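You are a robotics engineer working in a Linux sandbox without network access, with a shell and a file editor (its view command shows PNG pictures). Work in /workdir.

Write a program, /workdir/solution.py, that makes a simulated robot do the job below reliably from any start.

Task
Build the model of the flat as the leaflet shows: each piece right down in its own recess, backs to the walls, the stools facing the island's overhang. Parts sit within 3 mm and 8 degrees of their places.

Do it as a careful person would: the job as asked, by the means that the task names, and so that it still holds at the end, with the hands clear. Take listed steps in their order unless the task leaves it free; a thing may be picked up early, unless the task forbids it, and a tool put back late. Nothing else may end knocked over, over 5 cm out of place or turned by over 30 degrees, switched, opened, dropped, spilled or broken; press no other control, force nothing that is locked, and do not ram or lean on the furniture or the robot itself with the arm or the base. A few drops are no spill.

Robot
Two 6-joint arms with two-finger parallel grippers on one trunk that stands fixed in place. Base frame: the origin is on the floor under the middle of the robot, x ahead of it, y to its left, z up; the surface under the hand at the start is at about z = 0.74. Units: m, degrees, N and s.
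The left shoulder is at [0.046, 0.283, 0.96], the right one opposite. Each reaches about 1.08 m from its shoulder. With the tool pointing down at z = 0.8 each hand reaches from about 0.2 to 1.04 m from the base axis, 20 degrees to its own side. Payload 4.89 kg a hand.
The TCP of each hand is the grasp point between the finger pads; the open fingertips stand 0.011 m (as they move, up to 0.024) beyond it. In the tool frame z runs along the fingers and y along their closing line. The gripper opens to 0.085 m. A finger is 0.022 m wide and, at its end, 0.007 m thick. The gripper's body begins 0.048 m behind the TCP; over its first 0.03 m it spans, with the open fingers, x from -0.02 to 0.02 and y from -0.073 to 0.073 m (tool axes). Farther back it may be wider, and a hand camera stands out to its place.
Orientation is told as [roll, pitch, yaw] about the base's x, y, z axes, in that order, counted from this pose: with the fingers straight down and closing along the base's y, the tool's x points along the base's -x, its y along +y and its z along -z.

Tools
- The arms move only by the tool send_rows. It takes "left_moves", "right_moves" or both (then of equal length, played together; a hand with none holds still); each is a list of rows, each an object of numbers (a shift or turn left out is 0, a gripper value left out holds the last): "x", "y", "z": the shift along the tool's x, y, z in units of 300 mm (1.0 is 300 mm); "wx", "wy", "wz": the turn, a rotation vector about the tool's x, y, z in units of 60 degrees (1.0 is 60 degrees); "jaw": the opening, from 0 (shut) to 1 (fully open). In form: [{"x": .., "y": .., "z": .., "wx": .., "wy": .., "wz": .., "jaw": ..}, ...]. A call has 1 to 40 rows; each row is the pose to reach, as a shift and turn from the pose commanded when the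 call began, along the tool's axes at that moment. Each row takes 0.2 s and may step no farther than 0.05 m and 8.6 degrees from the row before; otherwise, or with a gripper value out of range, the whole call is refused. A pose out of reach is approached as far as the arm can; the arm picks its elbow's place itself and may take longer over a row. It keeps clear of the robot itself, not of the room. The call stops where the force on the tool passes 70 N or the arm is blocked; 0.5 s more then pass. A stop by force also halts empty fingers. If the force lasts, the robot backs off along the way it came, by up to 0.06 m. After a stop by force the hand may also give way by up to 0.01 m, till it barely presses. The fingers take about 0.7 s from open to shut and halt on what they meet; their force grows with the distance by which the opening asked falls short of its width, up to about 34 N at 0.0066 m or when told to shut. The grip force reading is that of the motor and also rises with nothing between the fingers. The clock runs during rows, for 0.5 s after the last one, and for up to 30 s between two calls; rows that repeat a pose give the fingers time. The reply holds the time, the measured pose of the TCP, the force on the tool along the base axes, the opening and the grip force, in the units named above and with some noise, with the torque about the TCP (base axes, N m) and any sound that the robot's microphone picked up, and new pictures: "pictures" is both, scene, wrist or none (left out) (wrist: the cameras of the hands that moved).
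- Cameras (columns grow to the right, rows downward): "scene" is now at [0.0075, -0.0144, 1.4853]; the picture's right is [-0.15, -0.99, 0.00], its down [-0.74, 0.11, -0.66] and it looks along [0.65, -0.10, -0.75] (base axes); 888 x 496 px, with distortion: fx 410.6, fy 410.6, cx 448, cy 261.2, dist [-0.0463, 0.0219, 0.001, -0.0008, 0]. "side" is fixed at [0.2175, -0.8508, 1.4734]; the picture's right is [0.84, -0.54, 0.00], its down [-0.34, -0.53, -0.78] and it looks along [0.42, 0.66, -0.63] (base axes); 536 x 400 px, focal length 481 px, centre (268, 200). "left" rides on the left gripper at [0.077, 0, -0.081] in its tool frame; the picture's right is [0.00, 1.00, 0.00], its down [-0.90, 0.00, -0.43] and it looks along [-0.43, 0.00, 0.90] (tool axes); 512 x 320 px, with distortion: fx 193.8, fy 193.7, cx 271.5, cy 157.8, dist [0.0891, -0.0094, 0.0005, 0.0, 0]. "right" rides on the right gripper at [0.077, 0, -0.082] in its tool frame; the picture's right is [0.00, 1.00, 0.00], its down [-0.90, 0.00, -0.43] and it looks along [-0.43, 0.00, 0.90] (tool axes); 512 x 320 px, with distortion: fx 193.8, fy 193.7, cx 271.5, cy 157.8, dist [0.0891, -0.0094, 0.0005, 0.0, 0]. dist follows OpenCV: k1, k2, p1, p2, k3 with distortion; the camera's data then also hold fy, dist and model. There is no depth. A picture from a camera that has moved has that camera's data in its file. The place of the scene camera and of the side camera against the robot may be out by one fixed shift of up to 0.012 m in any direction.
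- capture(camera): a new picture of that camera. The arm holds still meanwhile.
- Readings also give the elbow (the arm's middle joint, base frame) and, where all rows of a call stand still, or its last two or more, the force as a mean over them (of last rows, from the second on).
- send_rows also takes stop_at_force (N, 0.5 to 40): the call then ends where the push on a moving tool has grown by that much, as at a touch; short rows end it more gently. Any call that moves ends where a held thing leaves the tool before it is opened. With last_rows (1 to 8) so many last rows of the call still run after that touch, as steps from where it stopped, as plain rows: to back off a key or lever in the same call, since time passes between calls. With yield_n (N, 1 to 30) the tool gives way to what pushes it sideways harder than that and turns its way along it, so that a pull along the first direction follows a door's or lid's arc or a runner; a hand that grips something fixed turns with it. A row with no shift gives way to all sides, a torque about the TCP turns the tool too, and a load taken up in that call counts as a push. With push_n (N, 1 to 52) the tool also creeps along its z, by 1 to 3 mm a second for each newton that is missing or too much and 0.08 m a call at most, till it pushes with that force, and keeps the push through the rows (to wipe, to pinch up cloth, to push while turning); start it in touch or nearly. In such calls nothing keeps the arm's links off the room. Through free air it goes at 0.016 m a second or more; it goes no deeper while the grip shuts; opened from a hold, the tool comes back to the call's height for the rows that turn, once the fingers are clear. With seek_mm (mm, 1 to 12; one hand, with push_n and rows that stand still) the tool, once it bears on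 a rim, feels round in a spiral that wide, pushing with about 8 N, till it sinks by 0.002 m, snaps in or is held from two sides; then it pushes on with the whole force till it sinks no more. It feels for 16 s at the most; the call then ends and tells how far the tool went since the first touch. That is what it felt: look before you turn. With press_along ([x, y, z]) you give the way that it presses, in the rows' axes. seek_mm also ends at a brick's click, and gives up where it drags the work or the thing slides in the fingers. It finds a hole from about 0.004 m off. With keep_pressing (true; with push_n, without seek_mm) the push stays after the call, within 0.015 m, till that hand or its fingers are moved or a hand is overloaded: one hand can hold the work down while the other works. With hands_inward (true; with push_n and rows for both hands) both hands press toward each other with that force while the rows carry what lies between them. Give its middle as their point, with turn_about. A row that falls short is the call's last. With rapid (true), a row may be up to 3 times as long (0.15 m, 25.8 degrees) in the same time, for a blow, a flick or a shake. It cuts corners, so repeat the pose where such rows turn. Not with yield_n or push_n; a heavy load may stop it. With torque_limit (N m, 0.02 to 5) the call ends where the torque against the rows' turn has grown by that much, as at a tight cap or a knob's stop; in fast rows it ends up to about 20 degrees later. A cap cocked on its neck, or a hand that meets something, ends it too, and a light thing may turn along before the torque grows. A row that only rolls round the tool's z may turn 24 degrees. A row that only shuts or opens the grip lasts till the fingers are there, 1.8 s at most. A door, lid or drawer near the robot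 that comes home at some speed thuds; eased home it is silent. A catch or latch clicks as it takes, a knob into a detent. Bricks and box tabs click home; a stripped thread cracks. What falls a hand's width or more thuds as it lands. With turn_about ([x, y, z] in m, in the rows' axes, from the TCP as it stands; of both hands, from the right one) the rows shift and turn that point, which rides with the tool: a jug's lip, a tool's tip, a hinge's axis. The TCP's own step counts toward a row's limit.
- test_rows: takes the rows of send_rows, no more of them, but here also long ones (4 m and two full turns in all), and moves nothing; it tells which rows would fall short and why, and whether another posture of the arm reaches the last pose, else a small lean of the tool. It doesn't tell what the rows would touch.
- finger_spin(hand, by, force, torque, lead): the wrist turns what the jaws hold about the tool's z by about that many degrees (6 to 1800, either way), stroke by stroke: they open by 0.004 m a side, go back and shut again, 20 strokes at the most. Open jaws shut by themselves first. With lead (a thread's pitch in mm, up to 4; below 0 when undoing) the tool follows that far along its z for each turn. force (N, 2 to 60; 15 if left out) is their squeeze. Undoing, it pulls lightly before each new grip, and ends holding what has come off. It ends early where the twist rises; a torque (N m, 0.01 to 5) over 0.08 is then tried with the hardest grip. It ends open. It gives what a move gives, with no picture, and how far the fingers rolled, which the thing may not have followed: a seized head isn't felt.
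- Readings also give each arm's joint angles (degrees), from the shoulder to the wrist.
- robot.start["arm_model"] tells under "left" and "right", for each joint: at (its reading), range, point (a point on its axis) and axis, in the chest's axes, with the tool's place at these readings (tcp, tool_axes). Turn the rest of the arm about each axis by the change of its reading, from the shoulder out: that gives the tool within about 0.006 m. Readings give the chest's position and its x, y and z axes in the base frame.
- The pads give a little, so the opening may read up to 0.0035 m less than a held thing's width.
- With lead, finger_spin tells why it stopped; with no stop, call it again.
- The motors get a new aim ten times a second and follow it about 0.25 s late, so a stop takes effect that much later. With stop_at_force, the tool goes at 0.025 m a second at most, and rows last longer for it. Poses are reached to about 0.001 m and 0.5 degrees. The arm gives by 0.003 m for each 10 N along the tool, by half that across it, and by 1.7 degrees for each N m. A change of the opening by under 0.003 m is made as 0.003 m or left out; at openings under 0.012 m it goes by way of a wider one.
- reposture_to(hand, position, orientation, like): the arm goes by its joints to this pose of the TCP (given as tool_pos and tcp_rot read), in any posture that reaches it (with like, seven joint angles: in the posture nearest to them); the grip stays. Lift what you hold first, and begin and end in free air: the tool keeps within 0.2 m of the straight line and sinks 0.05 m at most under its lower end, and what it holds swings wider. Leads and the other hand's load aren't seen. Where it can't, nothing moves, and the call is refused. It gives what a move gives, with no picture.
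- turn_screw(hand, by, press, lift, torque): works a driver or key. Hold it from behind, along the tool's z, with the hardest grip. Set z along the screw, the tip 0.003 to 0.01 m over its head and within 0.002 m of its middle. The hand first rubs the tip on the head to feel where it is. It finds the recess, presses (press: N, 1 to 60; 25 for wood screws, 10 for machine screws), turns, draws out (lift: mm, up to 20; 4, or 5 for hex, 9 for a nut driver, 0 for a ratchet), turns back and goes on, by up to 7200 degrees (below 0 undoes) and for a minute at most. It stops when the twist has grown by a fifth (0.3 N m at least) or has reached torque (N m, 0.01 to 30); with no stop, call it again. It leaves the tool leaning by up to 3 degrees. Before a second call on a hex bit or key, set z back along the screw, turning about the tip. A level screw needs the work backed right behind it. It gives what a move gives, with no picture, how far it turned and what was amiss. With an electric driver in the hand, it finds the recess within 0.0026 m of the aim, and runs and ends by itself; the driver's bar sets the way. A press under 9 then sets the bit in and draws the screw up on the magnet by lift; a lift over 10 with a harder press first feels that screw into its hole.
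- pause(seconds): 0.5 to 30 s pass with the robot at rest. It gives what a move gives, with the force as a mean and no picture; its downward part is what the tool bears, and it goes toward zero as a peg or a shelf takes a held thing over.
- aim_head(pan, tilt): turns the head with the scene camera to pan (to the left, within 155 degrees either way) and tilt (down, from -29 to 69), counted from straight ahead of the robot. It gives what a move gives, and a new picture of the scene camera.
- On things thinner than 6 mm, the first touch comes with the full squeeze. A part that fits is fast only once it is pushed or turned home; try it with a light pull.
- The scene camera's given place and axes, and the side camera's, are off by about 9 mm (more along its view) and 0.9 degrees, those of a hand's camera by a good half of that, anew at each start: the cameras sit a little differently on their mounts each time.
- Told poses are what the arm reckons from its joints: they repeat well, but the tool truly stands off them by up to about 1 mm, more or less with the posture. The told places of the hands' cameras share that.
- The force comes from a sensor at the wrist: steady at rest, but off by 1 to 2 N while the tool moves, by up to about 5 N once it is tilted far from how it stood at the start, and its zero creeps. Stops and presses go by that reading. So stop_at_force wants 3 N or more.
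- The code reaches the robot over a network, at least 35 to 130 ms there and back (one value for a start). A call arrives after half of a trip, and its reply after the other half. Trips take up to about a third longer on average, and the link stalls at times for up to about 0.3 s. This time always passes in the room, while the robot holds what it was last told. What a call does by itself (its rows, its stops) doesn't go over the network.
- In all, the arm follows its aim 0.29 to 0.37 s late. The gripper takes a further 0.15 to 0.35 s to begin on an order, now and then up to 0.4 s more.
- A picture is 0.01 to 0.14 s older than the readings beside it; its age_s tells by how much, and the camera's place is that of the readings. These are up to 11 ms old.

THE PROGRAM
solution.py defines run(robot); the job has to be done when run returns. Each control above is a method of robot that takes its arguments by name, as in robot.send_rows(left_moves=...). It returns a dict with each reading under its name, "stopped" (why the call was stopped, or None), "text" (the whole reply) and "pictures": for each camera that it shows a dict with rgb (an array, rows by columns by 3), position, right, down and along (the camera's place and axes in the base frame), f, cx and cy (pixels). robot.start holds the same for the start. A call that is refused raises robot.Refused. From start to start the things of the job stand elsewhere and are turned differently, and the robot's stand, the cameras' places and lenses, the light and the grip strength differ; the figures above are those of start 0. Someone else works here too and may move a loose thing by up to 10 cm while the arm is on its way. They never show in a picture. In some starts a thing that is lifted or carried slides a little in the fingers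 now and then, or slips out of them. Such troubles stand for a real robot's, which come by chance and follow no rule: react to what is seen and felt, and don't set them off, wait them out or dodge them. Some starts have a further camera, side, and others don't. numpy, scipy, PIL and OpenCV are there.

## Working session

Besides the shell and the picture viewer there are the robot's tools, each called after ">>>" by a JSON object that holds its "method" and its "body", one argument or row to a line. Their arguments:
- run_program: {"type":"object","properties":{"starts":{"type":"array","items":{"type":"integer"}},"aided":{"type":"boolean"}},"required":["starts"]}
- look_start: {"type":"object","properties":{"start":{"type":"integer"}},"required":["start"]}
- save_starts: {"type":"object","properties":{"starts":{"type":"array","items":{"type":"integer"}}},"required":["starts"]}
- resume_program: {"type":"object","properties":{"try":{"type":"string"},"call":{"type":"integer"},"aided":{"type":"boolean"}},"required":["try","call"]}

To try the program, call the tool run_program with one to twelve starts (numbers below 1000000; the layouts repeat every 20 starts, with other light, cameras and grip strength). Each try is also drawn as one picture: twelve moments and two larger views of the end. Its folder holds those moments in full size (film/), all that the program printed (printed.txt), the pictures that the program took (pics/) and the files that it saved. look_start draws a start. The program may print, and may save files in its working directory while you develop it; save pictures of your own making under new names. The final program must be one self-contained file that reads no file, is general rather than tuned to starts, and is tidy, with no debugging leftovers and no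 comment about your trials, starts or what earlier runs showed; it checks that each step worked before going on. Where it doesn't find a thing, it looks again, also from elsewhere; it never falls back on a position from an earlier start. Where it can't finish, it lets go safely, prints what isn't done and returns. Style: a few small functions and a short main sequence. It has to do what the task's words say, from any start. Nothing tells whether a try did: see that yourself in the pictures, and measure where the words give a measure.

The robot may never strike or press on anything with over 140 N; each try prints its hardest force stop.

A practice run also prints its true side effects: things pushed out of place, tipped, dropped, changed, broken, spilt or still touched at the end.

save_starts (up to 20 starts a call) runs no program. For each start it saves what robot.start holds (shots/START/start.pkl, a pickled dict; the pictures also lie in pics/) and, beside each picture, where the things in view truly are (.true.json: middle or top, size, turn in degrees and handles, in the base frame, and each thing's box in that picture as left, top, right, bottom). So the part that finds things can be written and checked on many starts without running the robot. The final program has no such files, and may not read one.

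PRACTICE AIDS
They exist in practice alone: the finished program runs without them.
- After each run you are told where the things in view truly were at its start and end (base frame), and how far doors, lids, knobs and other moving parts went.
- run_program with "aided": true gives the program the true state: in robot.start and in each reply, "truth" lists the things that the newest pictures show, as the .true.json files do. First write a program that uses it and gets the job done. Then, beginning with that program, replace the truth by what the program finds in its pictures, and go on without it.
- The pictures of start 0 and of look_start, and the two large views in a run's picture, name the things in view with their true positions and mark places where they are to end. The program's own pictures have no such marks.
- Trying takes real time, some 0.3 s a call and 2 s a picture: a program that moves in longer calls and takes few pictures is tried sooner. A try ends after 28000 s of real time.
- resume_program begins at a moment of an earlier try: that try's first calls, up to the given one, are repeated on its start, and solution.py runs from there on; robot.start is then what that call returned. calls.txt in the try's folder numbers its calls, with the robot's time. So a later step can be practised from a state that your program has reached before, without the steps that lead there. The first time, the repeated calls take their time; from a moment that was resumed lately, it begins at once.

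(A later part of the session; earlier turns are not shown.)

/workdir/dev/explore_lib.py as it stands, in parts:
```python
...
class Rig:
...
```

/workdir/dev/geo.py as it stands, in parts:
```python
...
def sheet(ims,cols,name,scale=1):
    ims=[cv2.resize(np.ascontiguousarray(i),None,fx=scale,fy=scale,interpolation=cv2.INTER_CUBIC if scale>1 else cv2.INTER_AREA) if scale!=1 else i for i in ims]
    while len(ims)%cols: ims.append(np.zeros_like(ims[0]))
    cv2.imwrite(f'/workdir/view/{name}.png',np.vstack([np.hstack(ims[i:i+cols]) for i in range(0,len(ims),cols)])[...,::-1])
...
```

```bash
cd /workdir; head -3 runs/007_start17/printed.txt | cut -c1-900; grep -A1 SHORT runs/007_start17/printed.txt | cut -c1-300| head -30; tail -63 runs/007_start17/printed.txt | sed 's/  */ /g' | cut -c9-
```

```text
left go [0.45 0.55 1.1  0.   0.   0.  ] err [-0.2 -0.3 -0.4] [-0.  -0.1 -0.1] None t 2.0
{'stopped': None, 'text': 'right hand would fall short: row 1 (row 1: joint 3 at its end (1 is at the shoulder); short by 0.596 m and 0.0 degrees; no clear posture reaches the last pose from here)', 'right hand would fall short': 'row 1 (row 1: joint 3 at its end (1 is at the shoulder); short by 0.596 m and 0.0 degrees; no clear posture reaches the last pose from here)', 'truth': [{'name': 'model base', 'centre': [0.695, -0.09, 0.751], 'size': [0.44, 0.204, 0.022], 'yaw': -89.0, 'tilt': 0, 'foot_top_z': [0.74, 0.762]}, {'name': 'model hob unit', 'centre': [0.456, -0.478, 0.761], 'size': [0.126, 0.024, 0.043], 'yaw': 91.0, 'tilt': 0, 'foot_top_z': [0.74, 0.783]}, {'name': 'model fridge unit', 'centre': [0.502, -0.231, 0.772], 'size': [0.146, 0.024, 0.064], 'yaw': 137.0, 'tilt': 0, 'foot_top_z': [0.74, 0.804]}, {'name': 'model island', 'centre': [0.479, -0.123, 0.768], 'size': [0.074,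 0.03
{'stopped': None, 'text': 'right hand would fall short: row 2 (row 2: joint 6 at its end (1 is at the shoulder); short by 0.002 m and 48.0 degrees; another posture of the arm reaches the last pose)', 'right hand would fall short': 'row 2 (row 2: joint 6 at its end (1 is at the shoulder); short by 0.002 m and 48.0 degrees; another posture of the arm reaches the last pose)', 'truth': [{'name': 'model base', 'centre': [0.695, -0.09, 0.751], 'size': [0.44, 0.204, 0.022], 'yaw': -89.0, 'tilt': 0, 'foot_top_z': [0.74, 0.762]}, {'name': 'model hob unit', 'centre': [0.456, -0.478, 0.761], 'size': [0.126, 0.024, 0.043], 'yaw': 91.0, 'tilt': 0, 'foot_top_z': [0.74, 0.783]}, {'name': 'model fridge unit', 'centre': [0.502, -0.231, 0.772], 'size': [0.146, 0.024, 0.064], 'yaw': 137.0, 'tilt': 0, 'foot_top_z': [0.74, 0.804]}, {'name': 'model island', 'centre': [0.479, -0.123, 0.768], 'size': [0.074, 0.
 [ 0.6 -0.2 0.9 0. 0. 0. ] err [-0.1 -0.1 0.5] [0. 0. 0.] None t 332.6
 [ 0.6 -0.2 0.9 0. 0. 0. ] err [ 0. -0.3 0.6] [ 0. -0.1 0. ] None t 333.6
 [ 0.6 -0.2 0.9 0. 0. 0. ] err [ 0. -0.3 0.6] [0. 0. 0.] None t 334.6
 [ 0.6 -0.2 0.9 0. 0. 0. ] err [ 0. -0.3 0.6] [0. 0. 0.] None t 335.7
 [ 0.6 -0.2 0.9 0. 0. 0. ] err [ 0. -0.3 0.6] [0. 0. 0.] None t 336.7
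 [ 0.6001 -0.2 0.9 0. 0. 0. ] err [-0.1 -0.3 0.6] [0. 0. 0.] None t 337.8
 [ 0.6002 -0.2 0.9 0. 0. 0. ] err [-0.2 -0.3 0.6] [0. 0. 0.] None t 338.8
 [ 0.6003 -0.2 0.9 0. 0. 0. ] err [-0.3 -0.3 0.6] [0. 0. 0.] None t 339.8
 [ 0.6004 -0.2 0.9 0. 0. 0. ] err [-0.4 -0.3 0.6] [0. 0. 0.] None t 340.9
 [ 0.6005 -0.2 0.9 0. 0. 0. ] err [-0.5 -0.3 0.6] [0. 0. 0.] None t 341.9
 [ 0.6006 -0.2 0.9 0. 0. 0. ] err [ 0.4 -0.5 0.3] [0. 0. 0.] None t 342.9
 [ 0.6007 -0.2 0.9 0. 0. 0. ] err [ 0.3 -0.4 0.3] [ 0. -0.1 0. ] None t 344.0
 [ 0.6008 -0.2 0.9 0. 0. 0. ] err [ 0.2 -0.5 0.3] [0. 0. 0.] None t 345.0
 [ 0.6011 -0.2 0.9 0. 0. 0. ] err [-0.1 -0.4 0.3] [0. 0. 0.] None t 346.0
 [ 0.6014 -0.2 0.9 0. 0. 0. ] err [-0.4 -0.5 0.3] [0. 0. 0.] None t 347.1
 [ 0.6017 -0.2 0.9 0. 0. 0. ] err [ 0.2 -0.6 0.5] [0. 0. 0.] None t 348.1
 [ 0.602 -0.2 0.9 0. 0. 0. ] err [ 0. -0.6 0.5] [0. 0. 0.] None t 349.1
 [ 0.6023 -0.2 0.9 0. 0. 0. ] err [-0.3 -0.5 0.5] [0. 0. 0.] None t 350.2
 [ 0.6026 -0.2 0.9 0. 0. 0. ] err [-0.6 -0.5 0.5] [0. 0. 0.] None t 351.2
 [ 0.6029 -0.2 0.9 0. 0. 0. ] err [ 0. -0.9 0.4] [0. 0. 0.] None t 352.2
 [ 0.6032 -0.2 0.9 0. 0. 0. ] err [-0.4 -0.8 0.5] [0. 0. 0.] None t 353.3
 [ 0.6042 -0.2 0.9 0. 0. 0. ] err [-0.2 0.1 0.5] [0. 0. 0.] None t 354.3
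 [ 0.6052 -0.2 0.9 0. 0. 0. ] err [-0.3 -0.2 0.3] [0. 0. 0.] None t 355.4
 [ 0.6062 -0.2 0.9 0. 0. 0. ] err [-0.4 -0.5 0.3] [0. 0. 0.] None t 356.4
 [ 0.6072 -0.2 0.9 0. 0. 0. ] err [-0.3 -0.6 0.4] [0. 0. 0.] None t 357.4
 [ 0.6082 -0.2 0.9 0. 0. 0. ] err [-0.1 0.1 0.4] [ 0. -0.1 0. ] None t 358.5
 [ 0.6092 -0.2 0.9 0. 0. 0. ] err [-0.1 -0.1 0.3] [ 0. -0.1 0. ] None t 359.5
 [ 0.6102 -0.2 0.9 0. 0. 0. ] err [ 0.1 -0.2 0.4] [ 0. -0.1 0. ] None t 360.5
 [ 0.6112 -0.2 0.9 0. 0. 0. ] err [ 0.1 -0.6 0.4] [0. 0. 0.] None t 361.6
 [ 0.6142 -0.2 0.9 0. 0. 0. ] err [0.2 0.1 0. ] [0. 0. 0.] None t 362.6
 [ 0.6172 -0.2 0.9 0. 0. 0. ] err [ 0.1 -0.5 -0.2] [0. 0. 0.] None t 363.6
 [ 0.6202 -0.2 0.9 0. 0. 0. ] err [-0.4 0. 0. ] [0. 0. 0.] None t 364.7
 [ 0.6232 -0.2 0.9 0. 0. 0. ] err [-0.1 -0.5 0.1] [0. 0. 0.] None t 365.7
 [ 0.6262 -0.2 0.9 0. 0. 0. ] err [-0.1 -0.1 0.2] [0. 0. 0.] None t 366.7
 [ 0.6292 -0.2 0.9 0. 0. 0. ] err [ 0.2 -0.8 0.3] [0. 0. 0.] None t 367.8
 [ 0.6322 -0.2 0.9 0. 0. 0. ] err [ 0. 0. -0.6] [0. 0. 0.] None t 368.8
 [ 0.6352 -0.2 0.9 0. 0. 0. ] err [-0.3 -0.7 -0.4] [0. 0. 0.] None t 369.8
 [ 0.6352 -0.2 0.895 0. 0. 0. ] err [ 0.1 -0.8 0.4] [ 0. -0.1 0. ] None t 370.9
 [ 0.6352 -0.2 0.89 0. 0. 0. ] err [-0.1 -0.7 0.4] [ 0. -0.1 0. ] None t 371.9
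 [ 0.6352 -0.2 0.885 0. 0. 0. ] err [ 0.1 -0.6 0.1] [0. 0. 0.] None t 373.1
 [ 0.6352 -0.2 0.88 0. 0. 0. ] err [ 0.2 -0.8 -0.4] [0. 0. 0.] None t 374.2
 [ 0.6352 -0.2 0.875 0. 0. 0. ] err [ 0.2 -0.6 0.2] [0. 0. 0.] None t 375.2
 [ 0.6352 -0.2 0.87 0. 0. 0. ] err [ 0.2 -0.7 0.1] [0. 0. 0.] None t 376.2
 [ 0.6352 -0.2 0.865 0. 0. 0. ] err [ 0.4 -0.6 -0.2] [ 0. -0.1 0. ] None t 377.3
 [ 0.6352 -0.2 0.86 0. 0. 0. ] err [ 0.1 -0.7 0. ] [0. 0. 0.] None t 378.3
 [ 0.6352 -0.2 0.86 0. 0. 0. ] err [ 0.1 -0.7 0.1] [ 0. -0.1 0. ] None t 379.3
 [ 0.6352 -0.2 0.86 0. 0. 0.1 ] err [ 0.1 -0.7 0.1] [ 0. -0.1 -0.1] None t 380.4
 [ 0.6352 -0.2 0.86 0. 0. 0.2 ] err [ 0.1 -0.7 0.1] [ 0. -0.1 -0.2] None t 381.4
 [ 0.6352 -0.2 0.86 0. 0. 0.3 ] err [ 0.1 -0.7 0.1] [ 0. 0. -0.3] None t 382.4
 [ 0.6352 -0.2 0.86 0. 0. 0.4 ] err [ 0.1 -0.7 0.1] [0. 0. 0.1] None t 383.5
 [ 0.6352 -0.2 0.86 0. 0. 0.5 ] err [ 0.1 -0.7 0.1] [0. 0. 0.] None t 384.5
 [ 0.6352 -0.2 0.86 0. 0. 0.6 ] err [ 0.1 -0.7 0.1] [ 0. 0. -0.1] None t 385.5
 [ 0.6352 -0.2 0.86 0. 0. 0.7 ] err [ 0.1 -0.7 0.1] [ 0. 0. -0.2] None t 386.6
 [ 0.6352 -0.2 0.86 0. 0. 0.8 ] err [ 0.1 -0.7 0.1] [ 0. 0. -0.3] None t 387.6
 [ 0.6352 -0.2 0.86 0. 0. 0.9 ] err [ 0.1 -0.7 0.1] [0. 0. 0.1] None t 388.6
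 [ 0.6352 -0.2 0.86 0. 0. 1. ] err [ 0.1 -0.7 0.1] [0. 0. 0.] None t 389.7
 [ 0.6352 -0.2 0.86 0. 0. 1.1 ] err [ 0.1 -0.7 0.1] [ 0. 0. -0.1] None t 390.7
 [ 0.6352 -0.2 0.855 0. 0. 0. ] err [ 0.1 -0.8 -0.4] [0. 0. 0.] None t 391.8
 [ 0.6352 -0.2 0.85 0. 0. 0. ] err [ 0.4 -0.6 0.2] [ 0. -0.1 0. ] None t 392.8
 [ 0.6352 -0.2 0.845 0. 0. 0. ] err [ 0.4 -0.6 -0.2] [0. 0. 0.] None t 393.8
 [ 0.6352 -0.2 0.84 0. 0. 0. ] err [-0.5 -0.4 0.5] [ 0. -0.1 0. ] None t 394.9
 [ 0.6352 -0.2 0.835 0. 0. 0. ] err [-0.6 -0.2 0.1] [0. 0. 0.] None t 395.9
 [ 0.6352 -0.2 0.83 0. 0. 0. ] err [-0.4 -0.3 -0.3] [0. 0. 0.] None t 396.9
```

```bash
cd /workdir/dev; grep -c SHORT ../runs/007_start17/printed.txt; python3 -c "
from geo import *
L=pickle.load(open('../runs/007_start17/parts.pkl','rb'))
for k,ns in enumerate([['model fridge unit','model hob unit'],['model island','model sofa']]):
    ims=[d['pictures'][c]['rgb'][::-1,::-1][90:230,150:330] for t,c,d in L if t in ns]
    sheet(ims,5,'p%d'%k,2.2)
ims=[d['pictures'][c]['rgb'][::-1,::-1][122:207,198:283] for t,c,d in L if t in ['model stool','model tv unit','large model table','small model table']]
sheet(ims,9,'p2',2.6)
"
```

```text
0
```

View /workdir/view/p0.png

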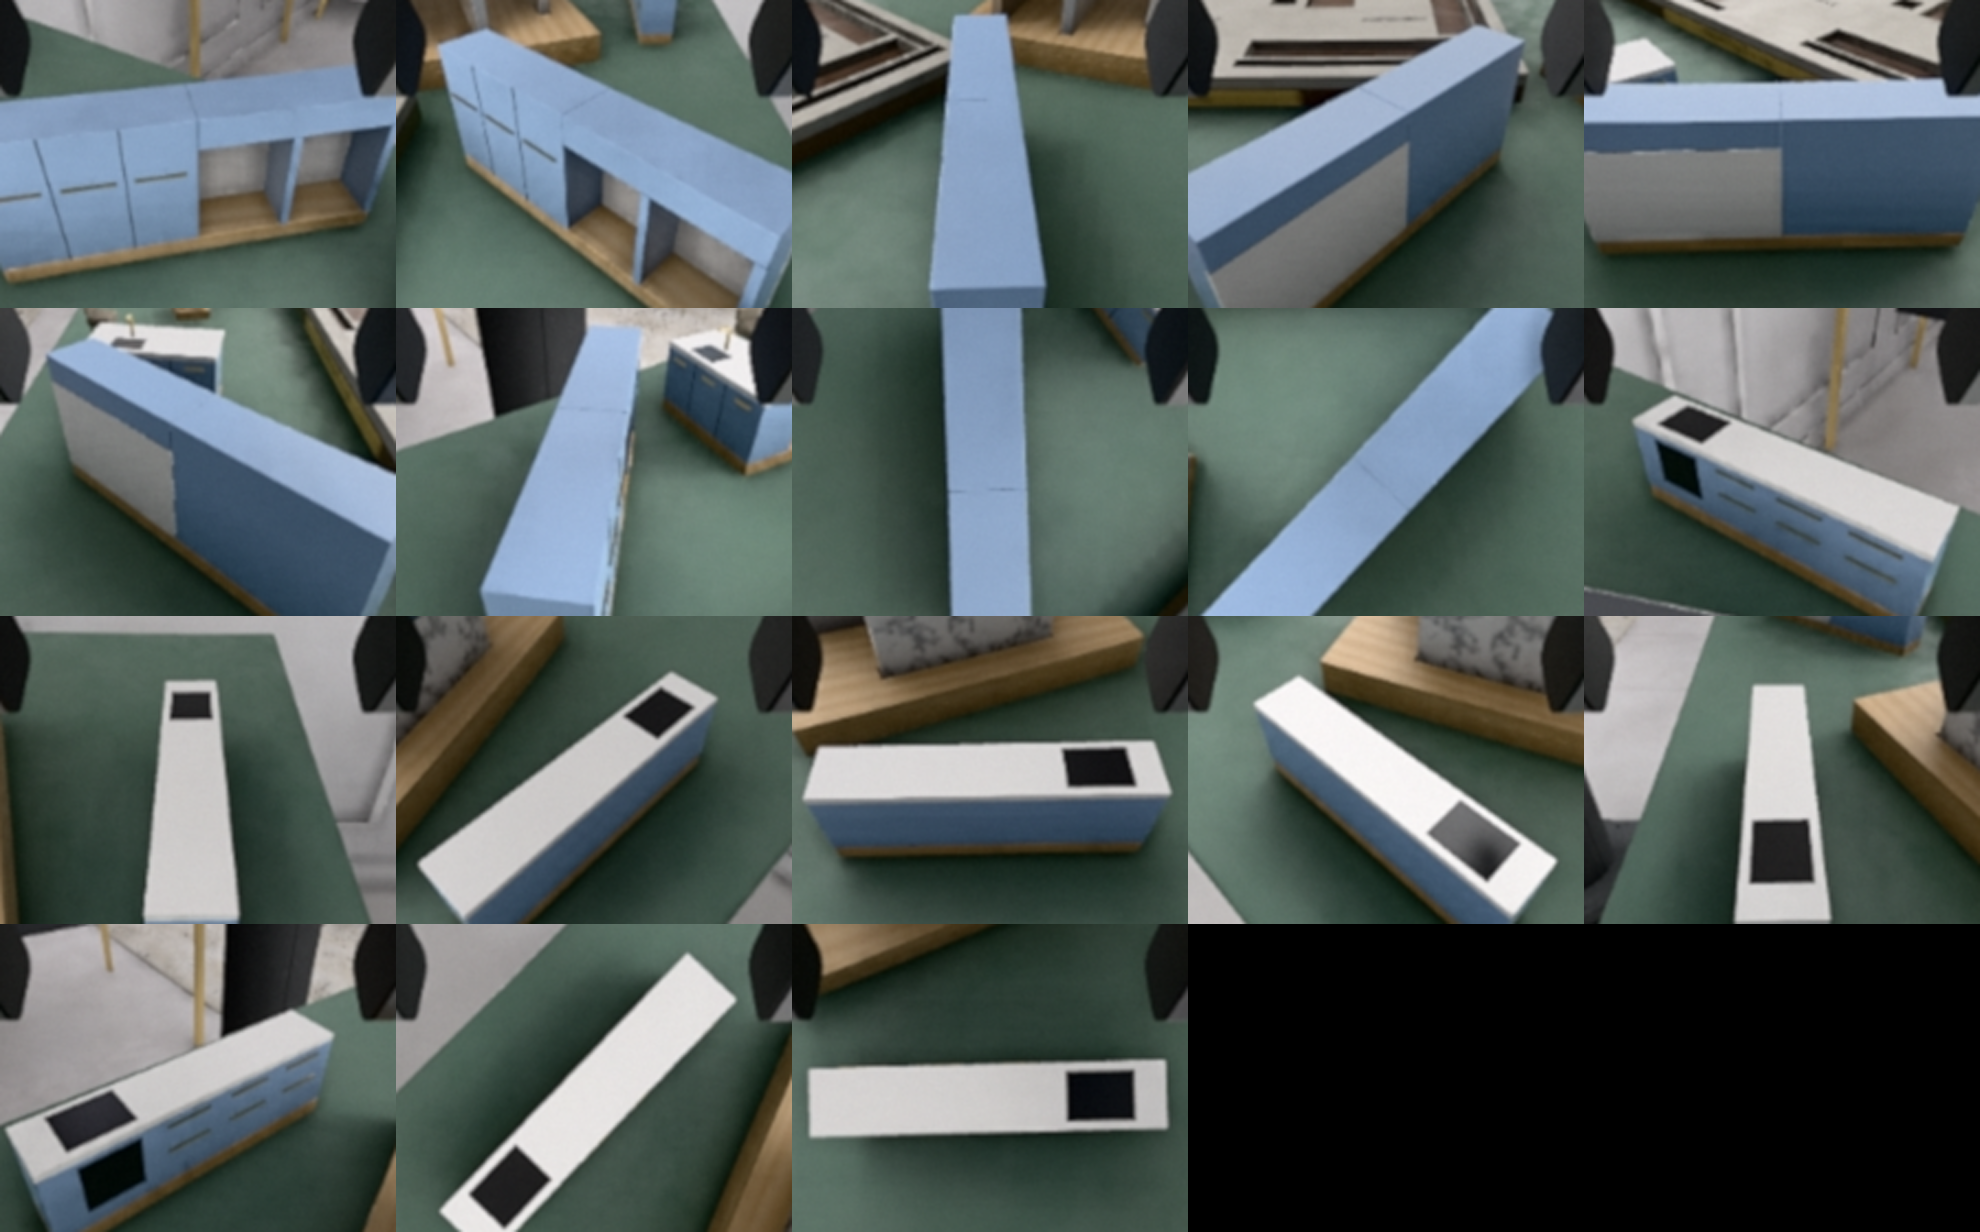

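View /workdir/view/p1.png

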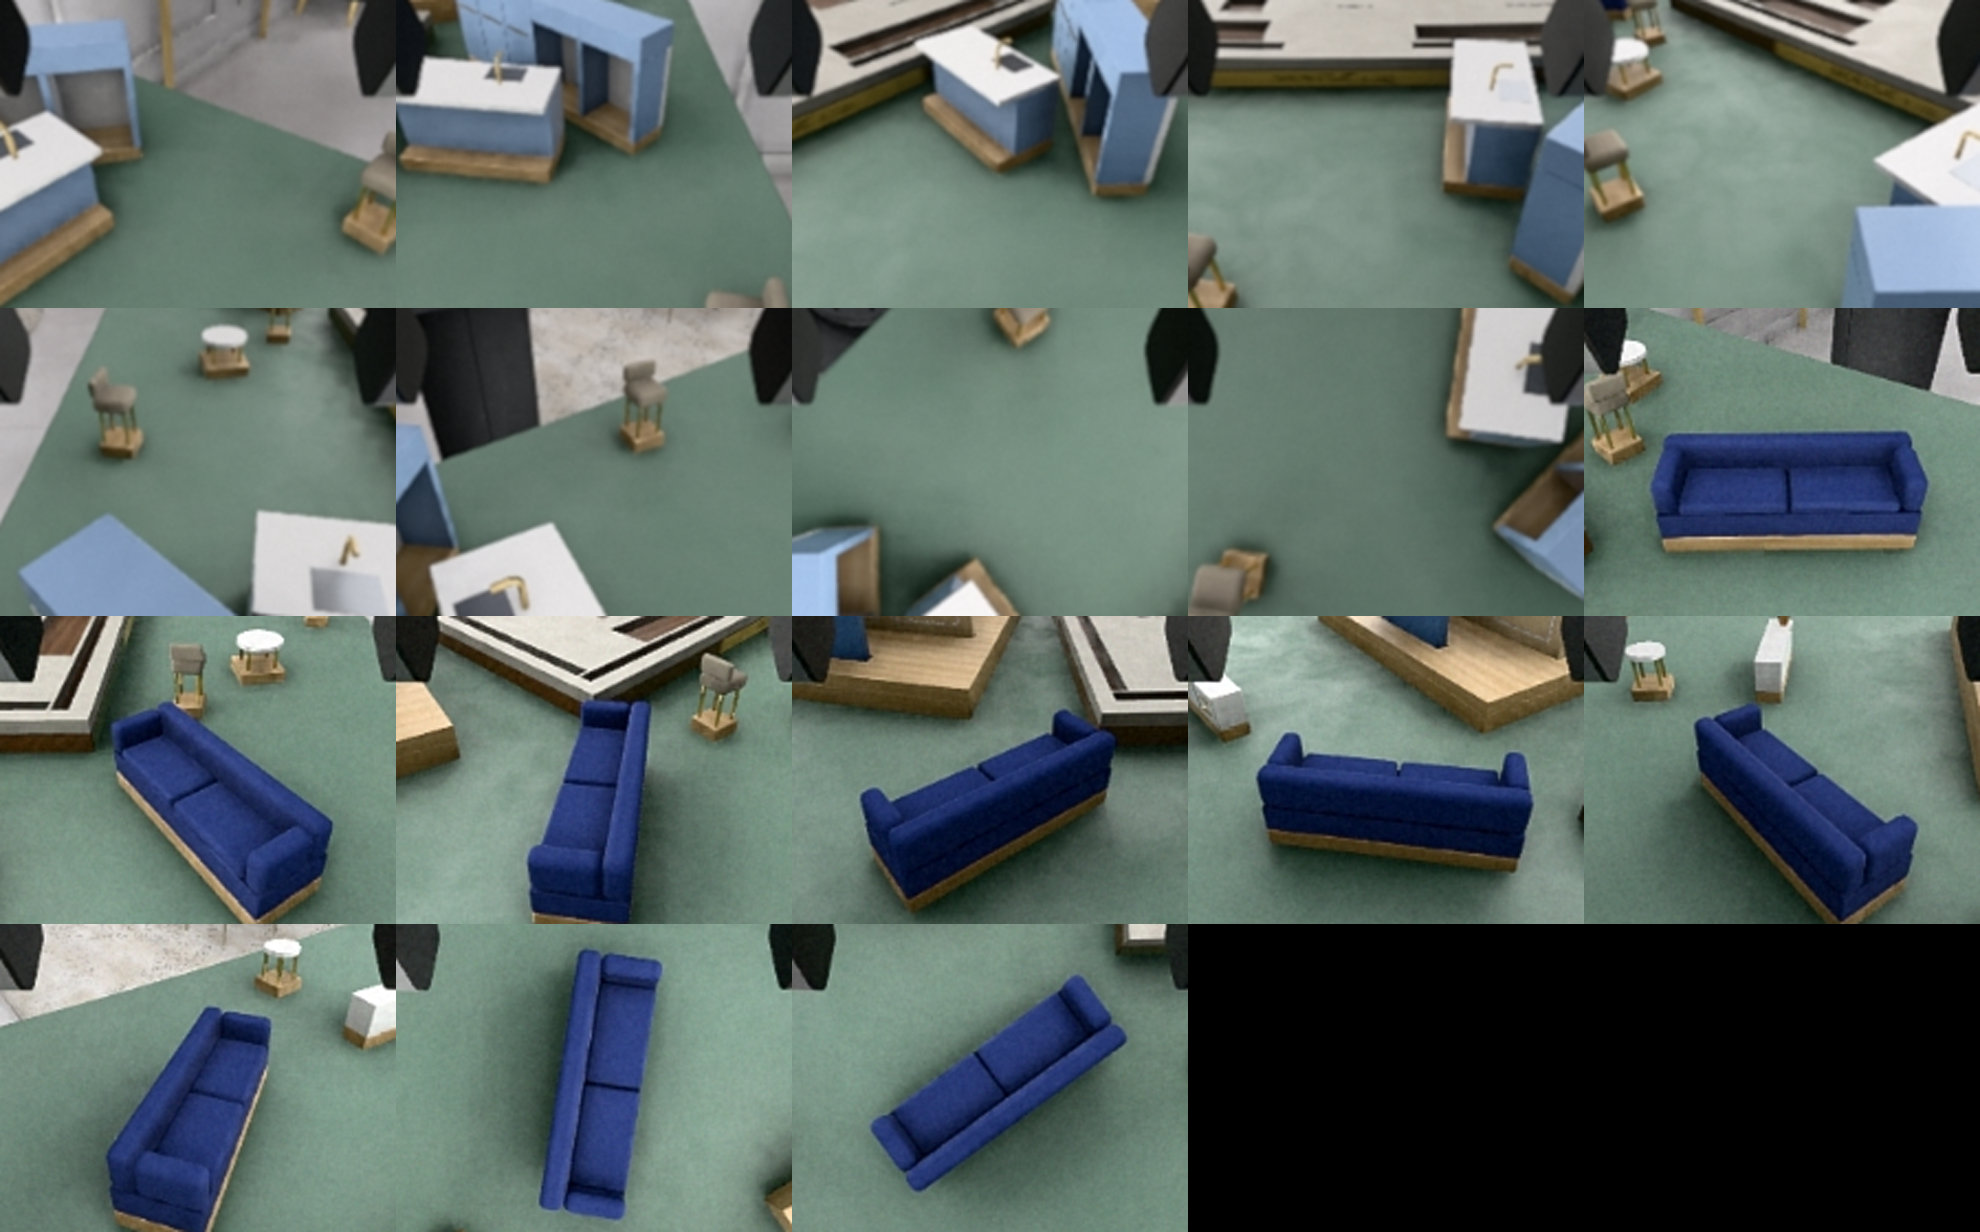

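View /workdir/view/p2.png

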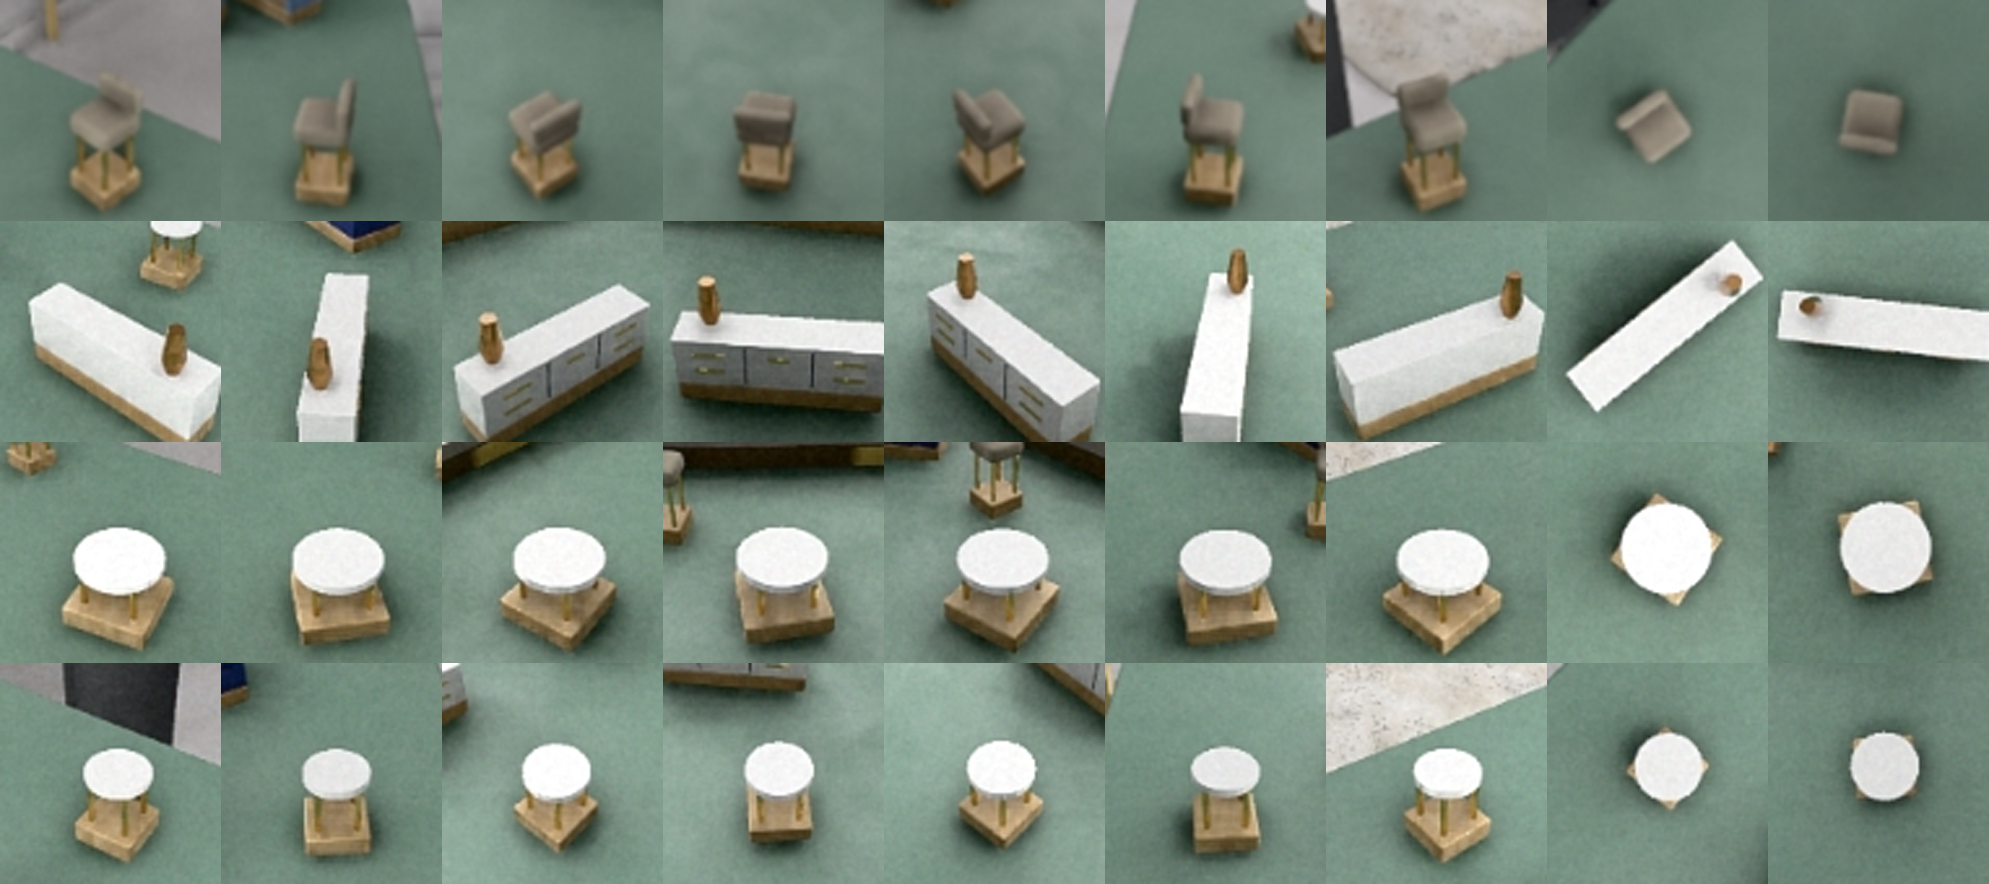

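```bash
cd /workdir/dev; python3 -c "
from geo import *
L=pickle.load(open('../runs/007_start17/parts.pkl','rb'))
ims=[d['pictures'][c]['rgb'][::-1,::-1][60:260,120:360] for t,c,d in L if t=='rack']
sheet(ims,4,'p0',2.05)
"
```

```text
(no output)
```

View /workdir/view/p0.png

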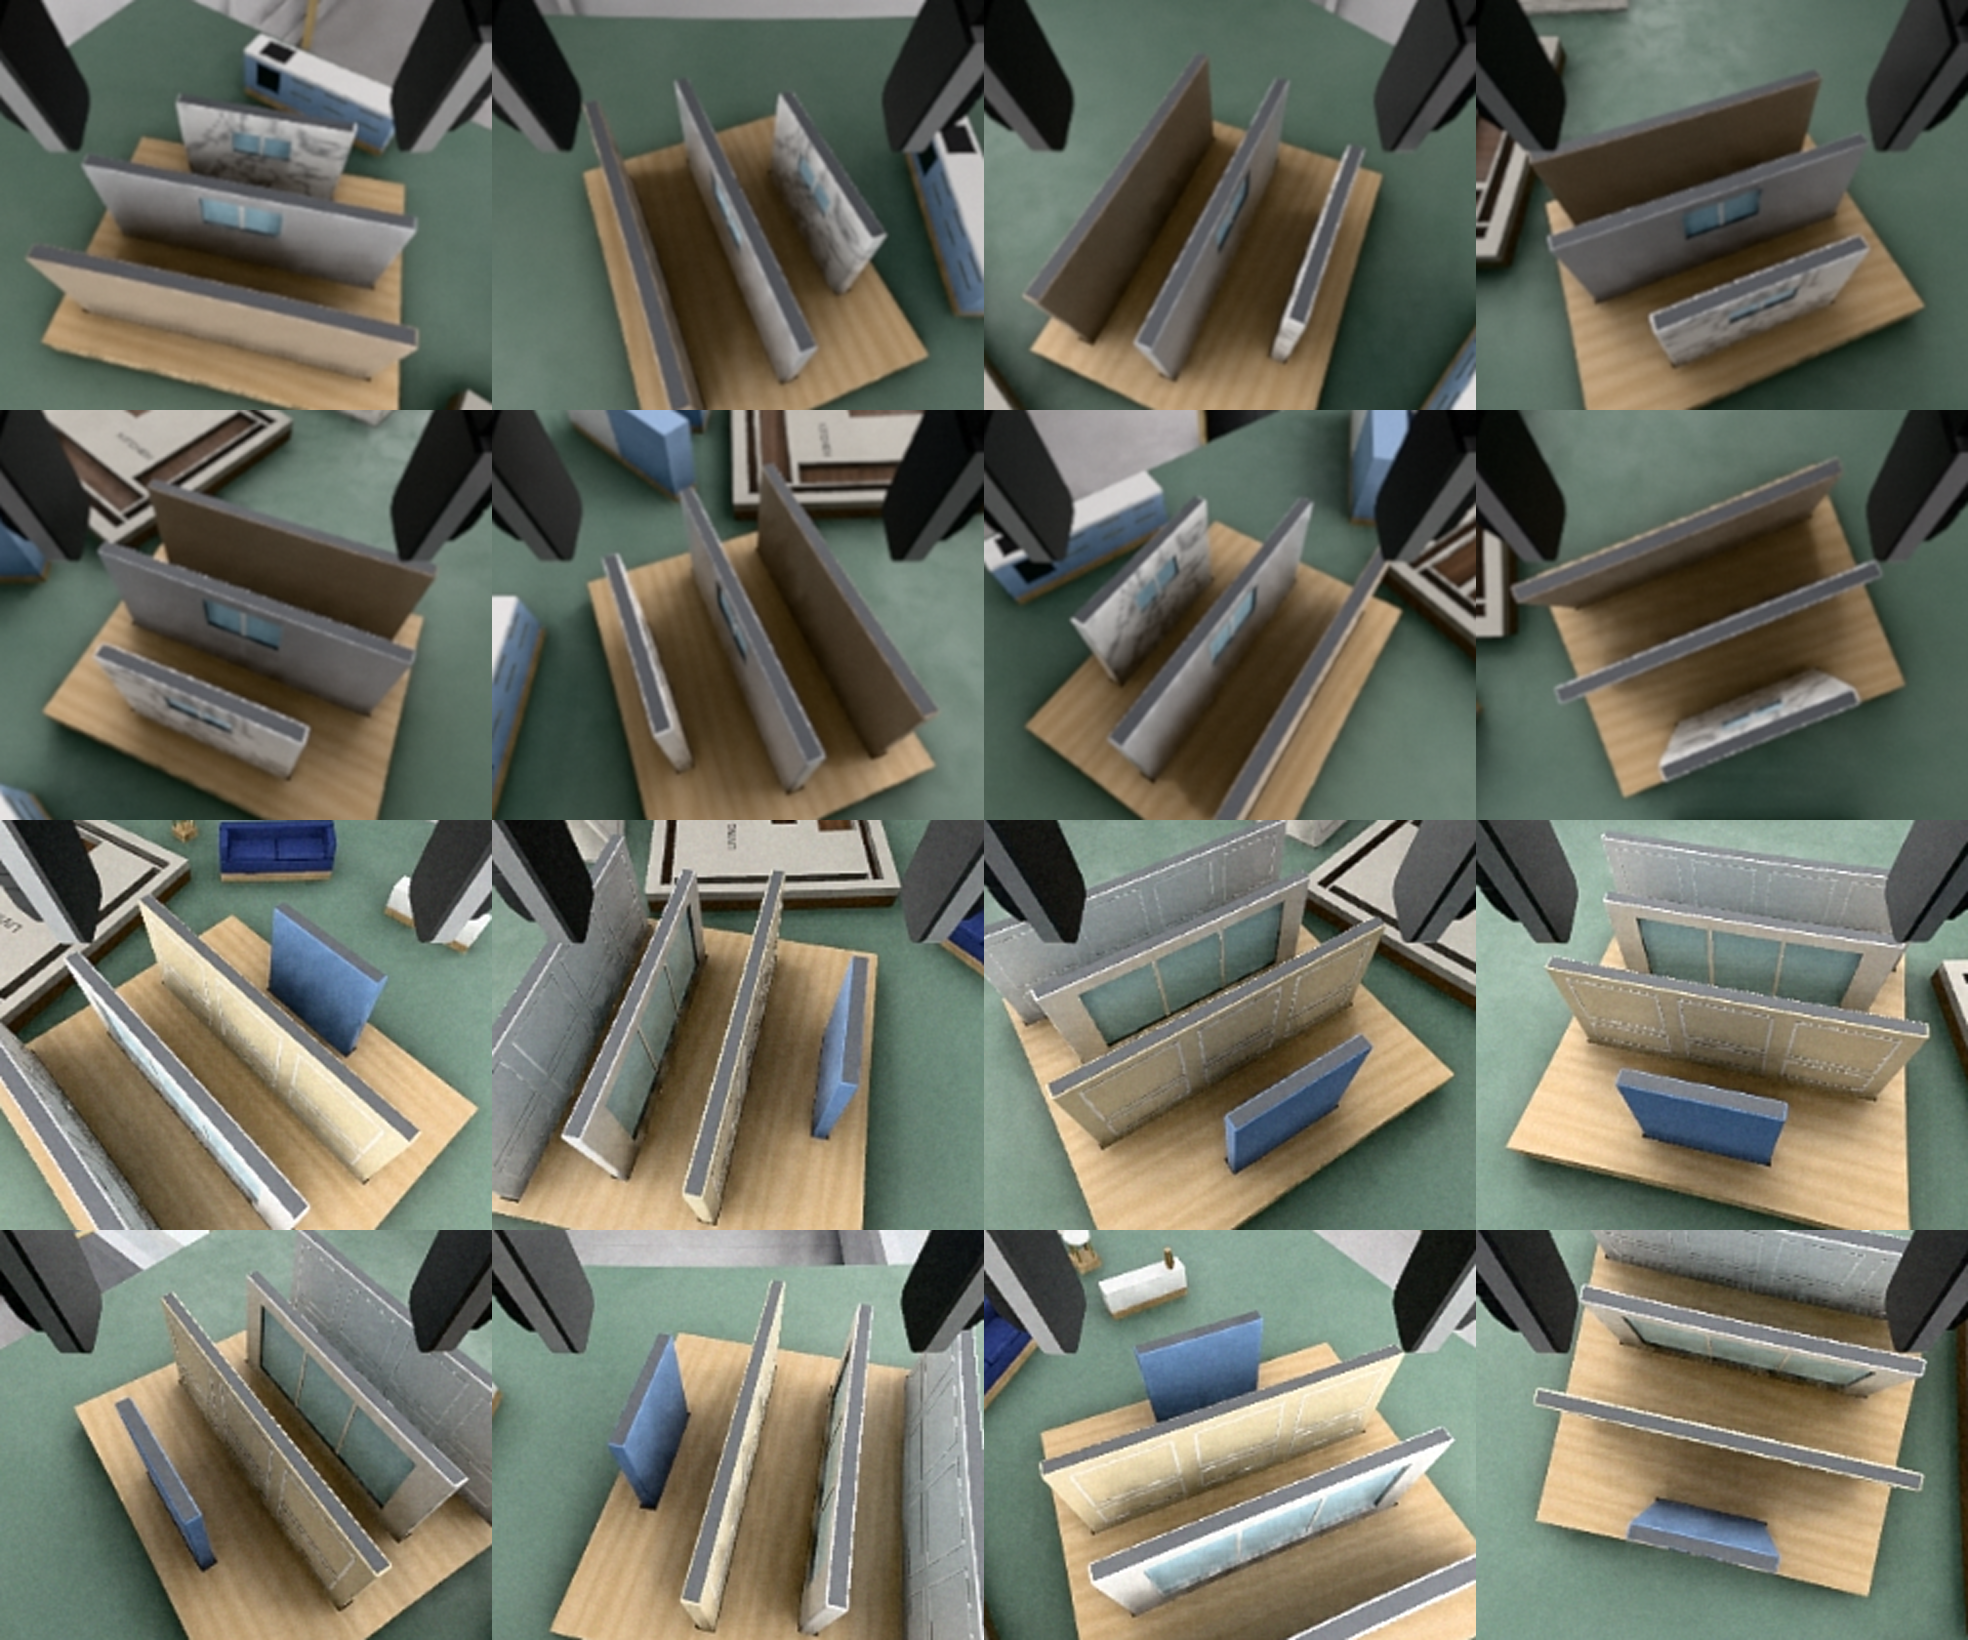

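```bash
cd /workdir; cat dev/explore_lib.py > solution.py; cat >> solution.py <<'EOF'
np.set_printoptions(suppress=True,linewidth=200)
def run(robot):
    g=Rig(robot)
    h='right';p=np.array([0.6,-0.2,0.9]);out=[]
    def go(tag,p,r,**kw):
        g.go(h,p,r,quiet=True,**kw);out.append((tag,np.r_[p,r],np.r_[g.last[h+'_tool_pos'],g.last[h+'_tcp_rot']],g.last[h+'_joint angles'],g.last[h+'_ft_force']))
    for ax in range(3):
        for k in range(40):
            q=p.copy();q[ax]+=k*0.0002;go(f'lin{ax}',q,[0,0,0])
        for k in range(39,19,-1):
            q=p.copy();q[ax]+=k*0.0002;go(f'back{ax}',q,[0,0,0])
    for k in range(20): go('yaw',p,[0,0,40+k*0.1])
    for k in range(20): go('pitch',p,[0,k*0.1,42])
    for k in range(20): go('y42',p+[0,k*0.0002,0],[0,0,42])
    for k in range(20): go('y90',p+[0,k*0.0002,0],[0,0,90])
    pickle.dump(out,open('lat.pkl','wb'))
EOF
```

```text
(no output)
```

>>> {"method": "run_program", "body": {
  "starts": [3]
}}

```text
start 3: the program ran to its end; ended at 301 s after 260 calls; force stops 0; side effects: none; picture: runs/008_start3/film.png
truly, at the start (base frame, m): model base middle [0.645, -0.306, 0.751], turned -91.0 degrees; model hob unit middle [0.555, -0.647, 0.761], turned -45.0 degrees; model fridge unit middle [0.516, -0.744, 0.772], turned 2.0 degrees; model island middle [0.501, -0.292, 0.768], turned -94.0 degrees; model stool middle [0.476, -0.156, 0.762], turned 86.0 degrees; model stool middle [0.441, -0.266, 0.762], turned 175.0 degrees; model tv unit middle [0.511, 0.112, 0.761], turned 1.0 degrees; model sofa middle [0.466, -0.022, 0.758], turned -112.0 degrees; large model table middle [0.544, 0.052, 0.752], turned 58.0 degrees; small model table middle [0.435, -0.112, 0.754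], turned -30.0 degrees; model balcony wall middle [0.752, 0.078, 0.792], turned -123.0 degrees; model window wall middle [0.722, -0.667, 0.792], turned -91.0 degrees; panelled model wall middle [0.794, 0.051, 0.792], turned -123.0 degrees; blue model wall middle [0.667, 0.132, 0.792], turned -123.0 degrees; marble model wall middle [0.672, -0.666, 0.792], turned -91.0 degrees; cream model wall middle [0.709, 0.105, 0.792], turned -123.0 degrees
truly, at the end (base frame, m): model base middle [0.645, -0.306, 0.751], turned -91.0 degrees; model hob unit middle [0.555, -0.647, 0.761], turned -45.0 degrees; model fridge unit middle [0.516, -0.744, 0.772], turned 2.0 degrees; model island middle [0.501, -0.292, 0.768], turned -94.0 degrees; model stool middle [0.476, -0.156, 0.762], turned 86.0 degrees; model stool middle [0.441, -0.266, 0.762], turned 175.0 degrees; model tv unit middle [0.511, 0.112, 0.761], turned 1.0 degrees; model sofa middle [0.466, -0.022, 0.758], turned -112.0 degrees; large model table middle [0.544, 0.052, 0.752], turned 58.0 degrees; small model table middle [0.435, -0.112, 0.754], turned -30.0 degrees; model balcony wall middle [0.752, 0.078, 0.792], turned -123.0 degrees; model window wall middle [0.722, -0.667, 0.792], turned -91.0 degrees; panelled model wall middle [0.794, 0.051, 0.792], turned -123.0 degrees; blue model wall middle [0.667, 0.132, 0.792], turned -123.0 degrees; marble model wall middle [0.672, -0.666, 0.792], turned -91.0 degrees; cream model wall middle [0.709, 0.105, 0.792], turned -123.0 degrees
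```

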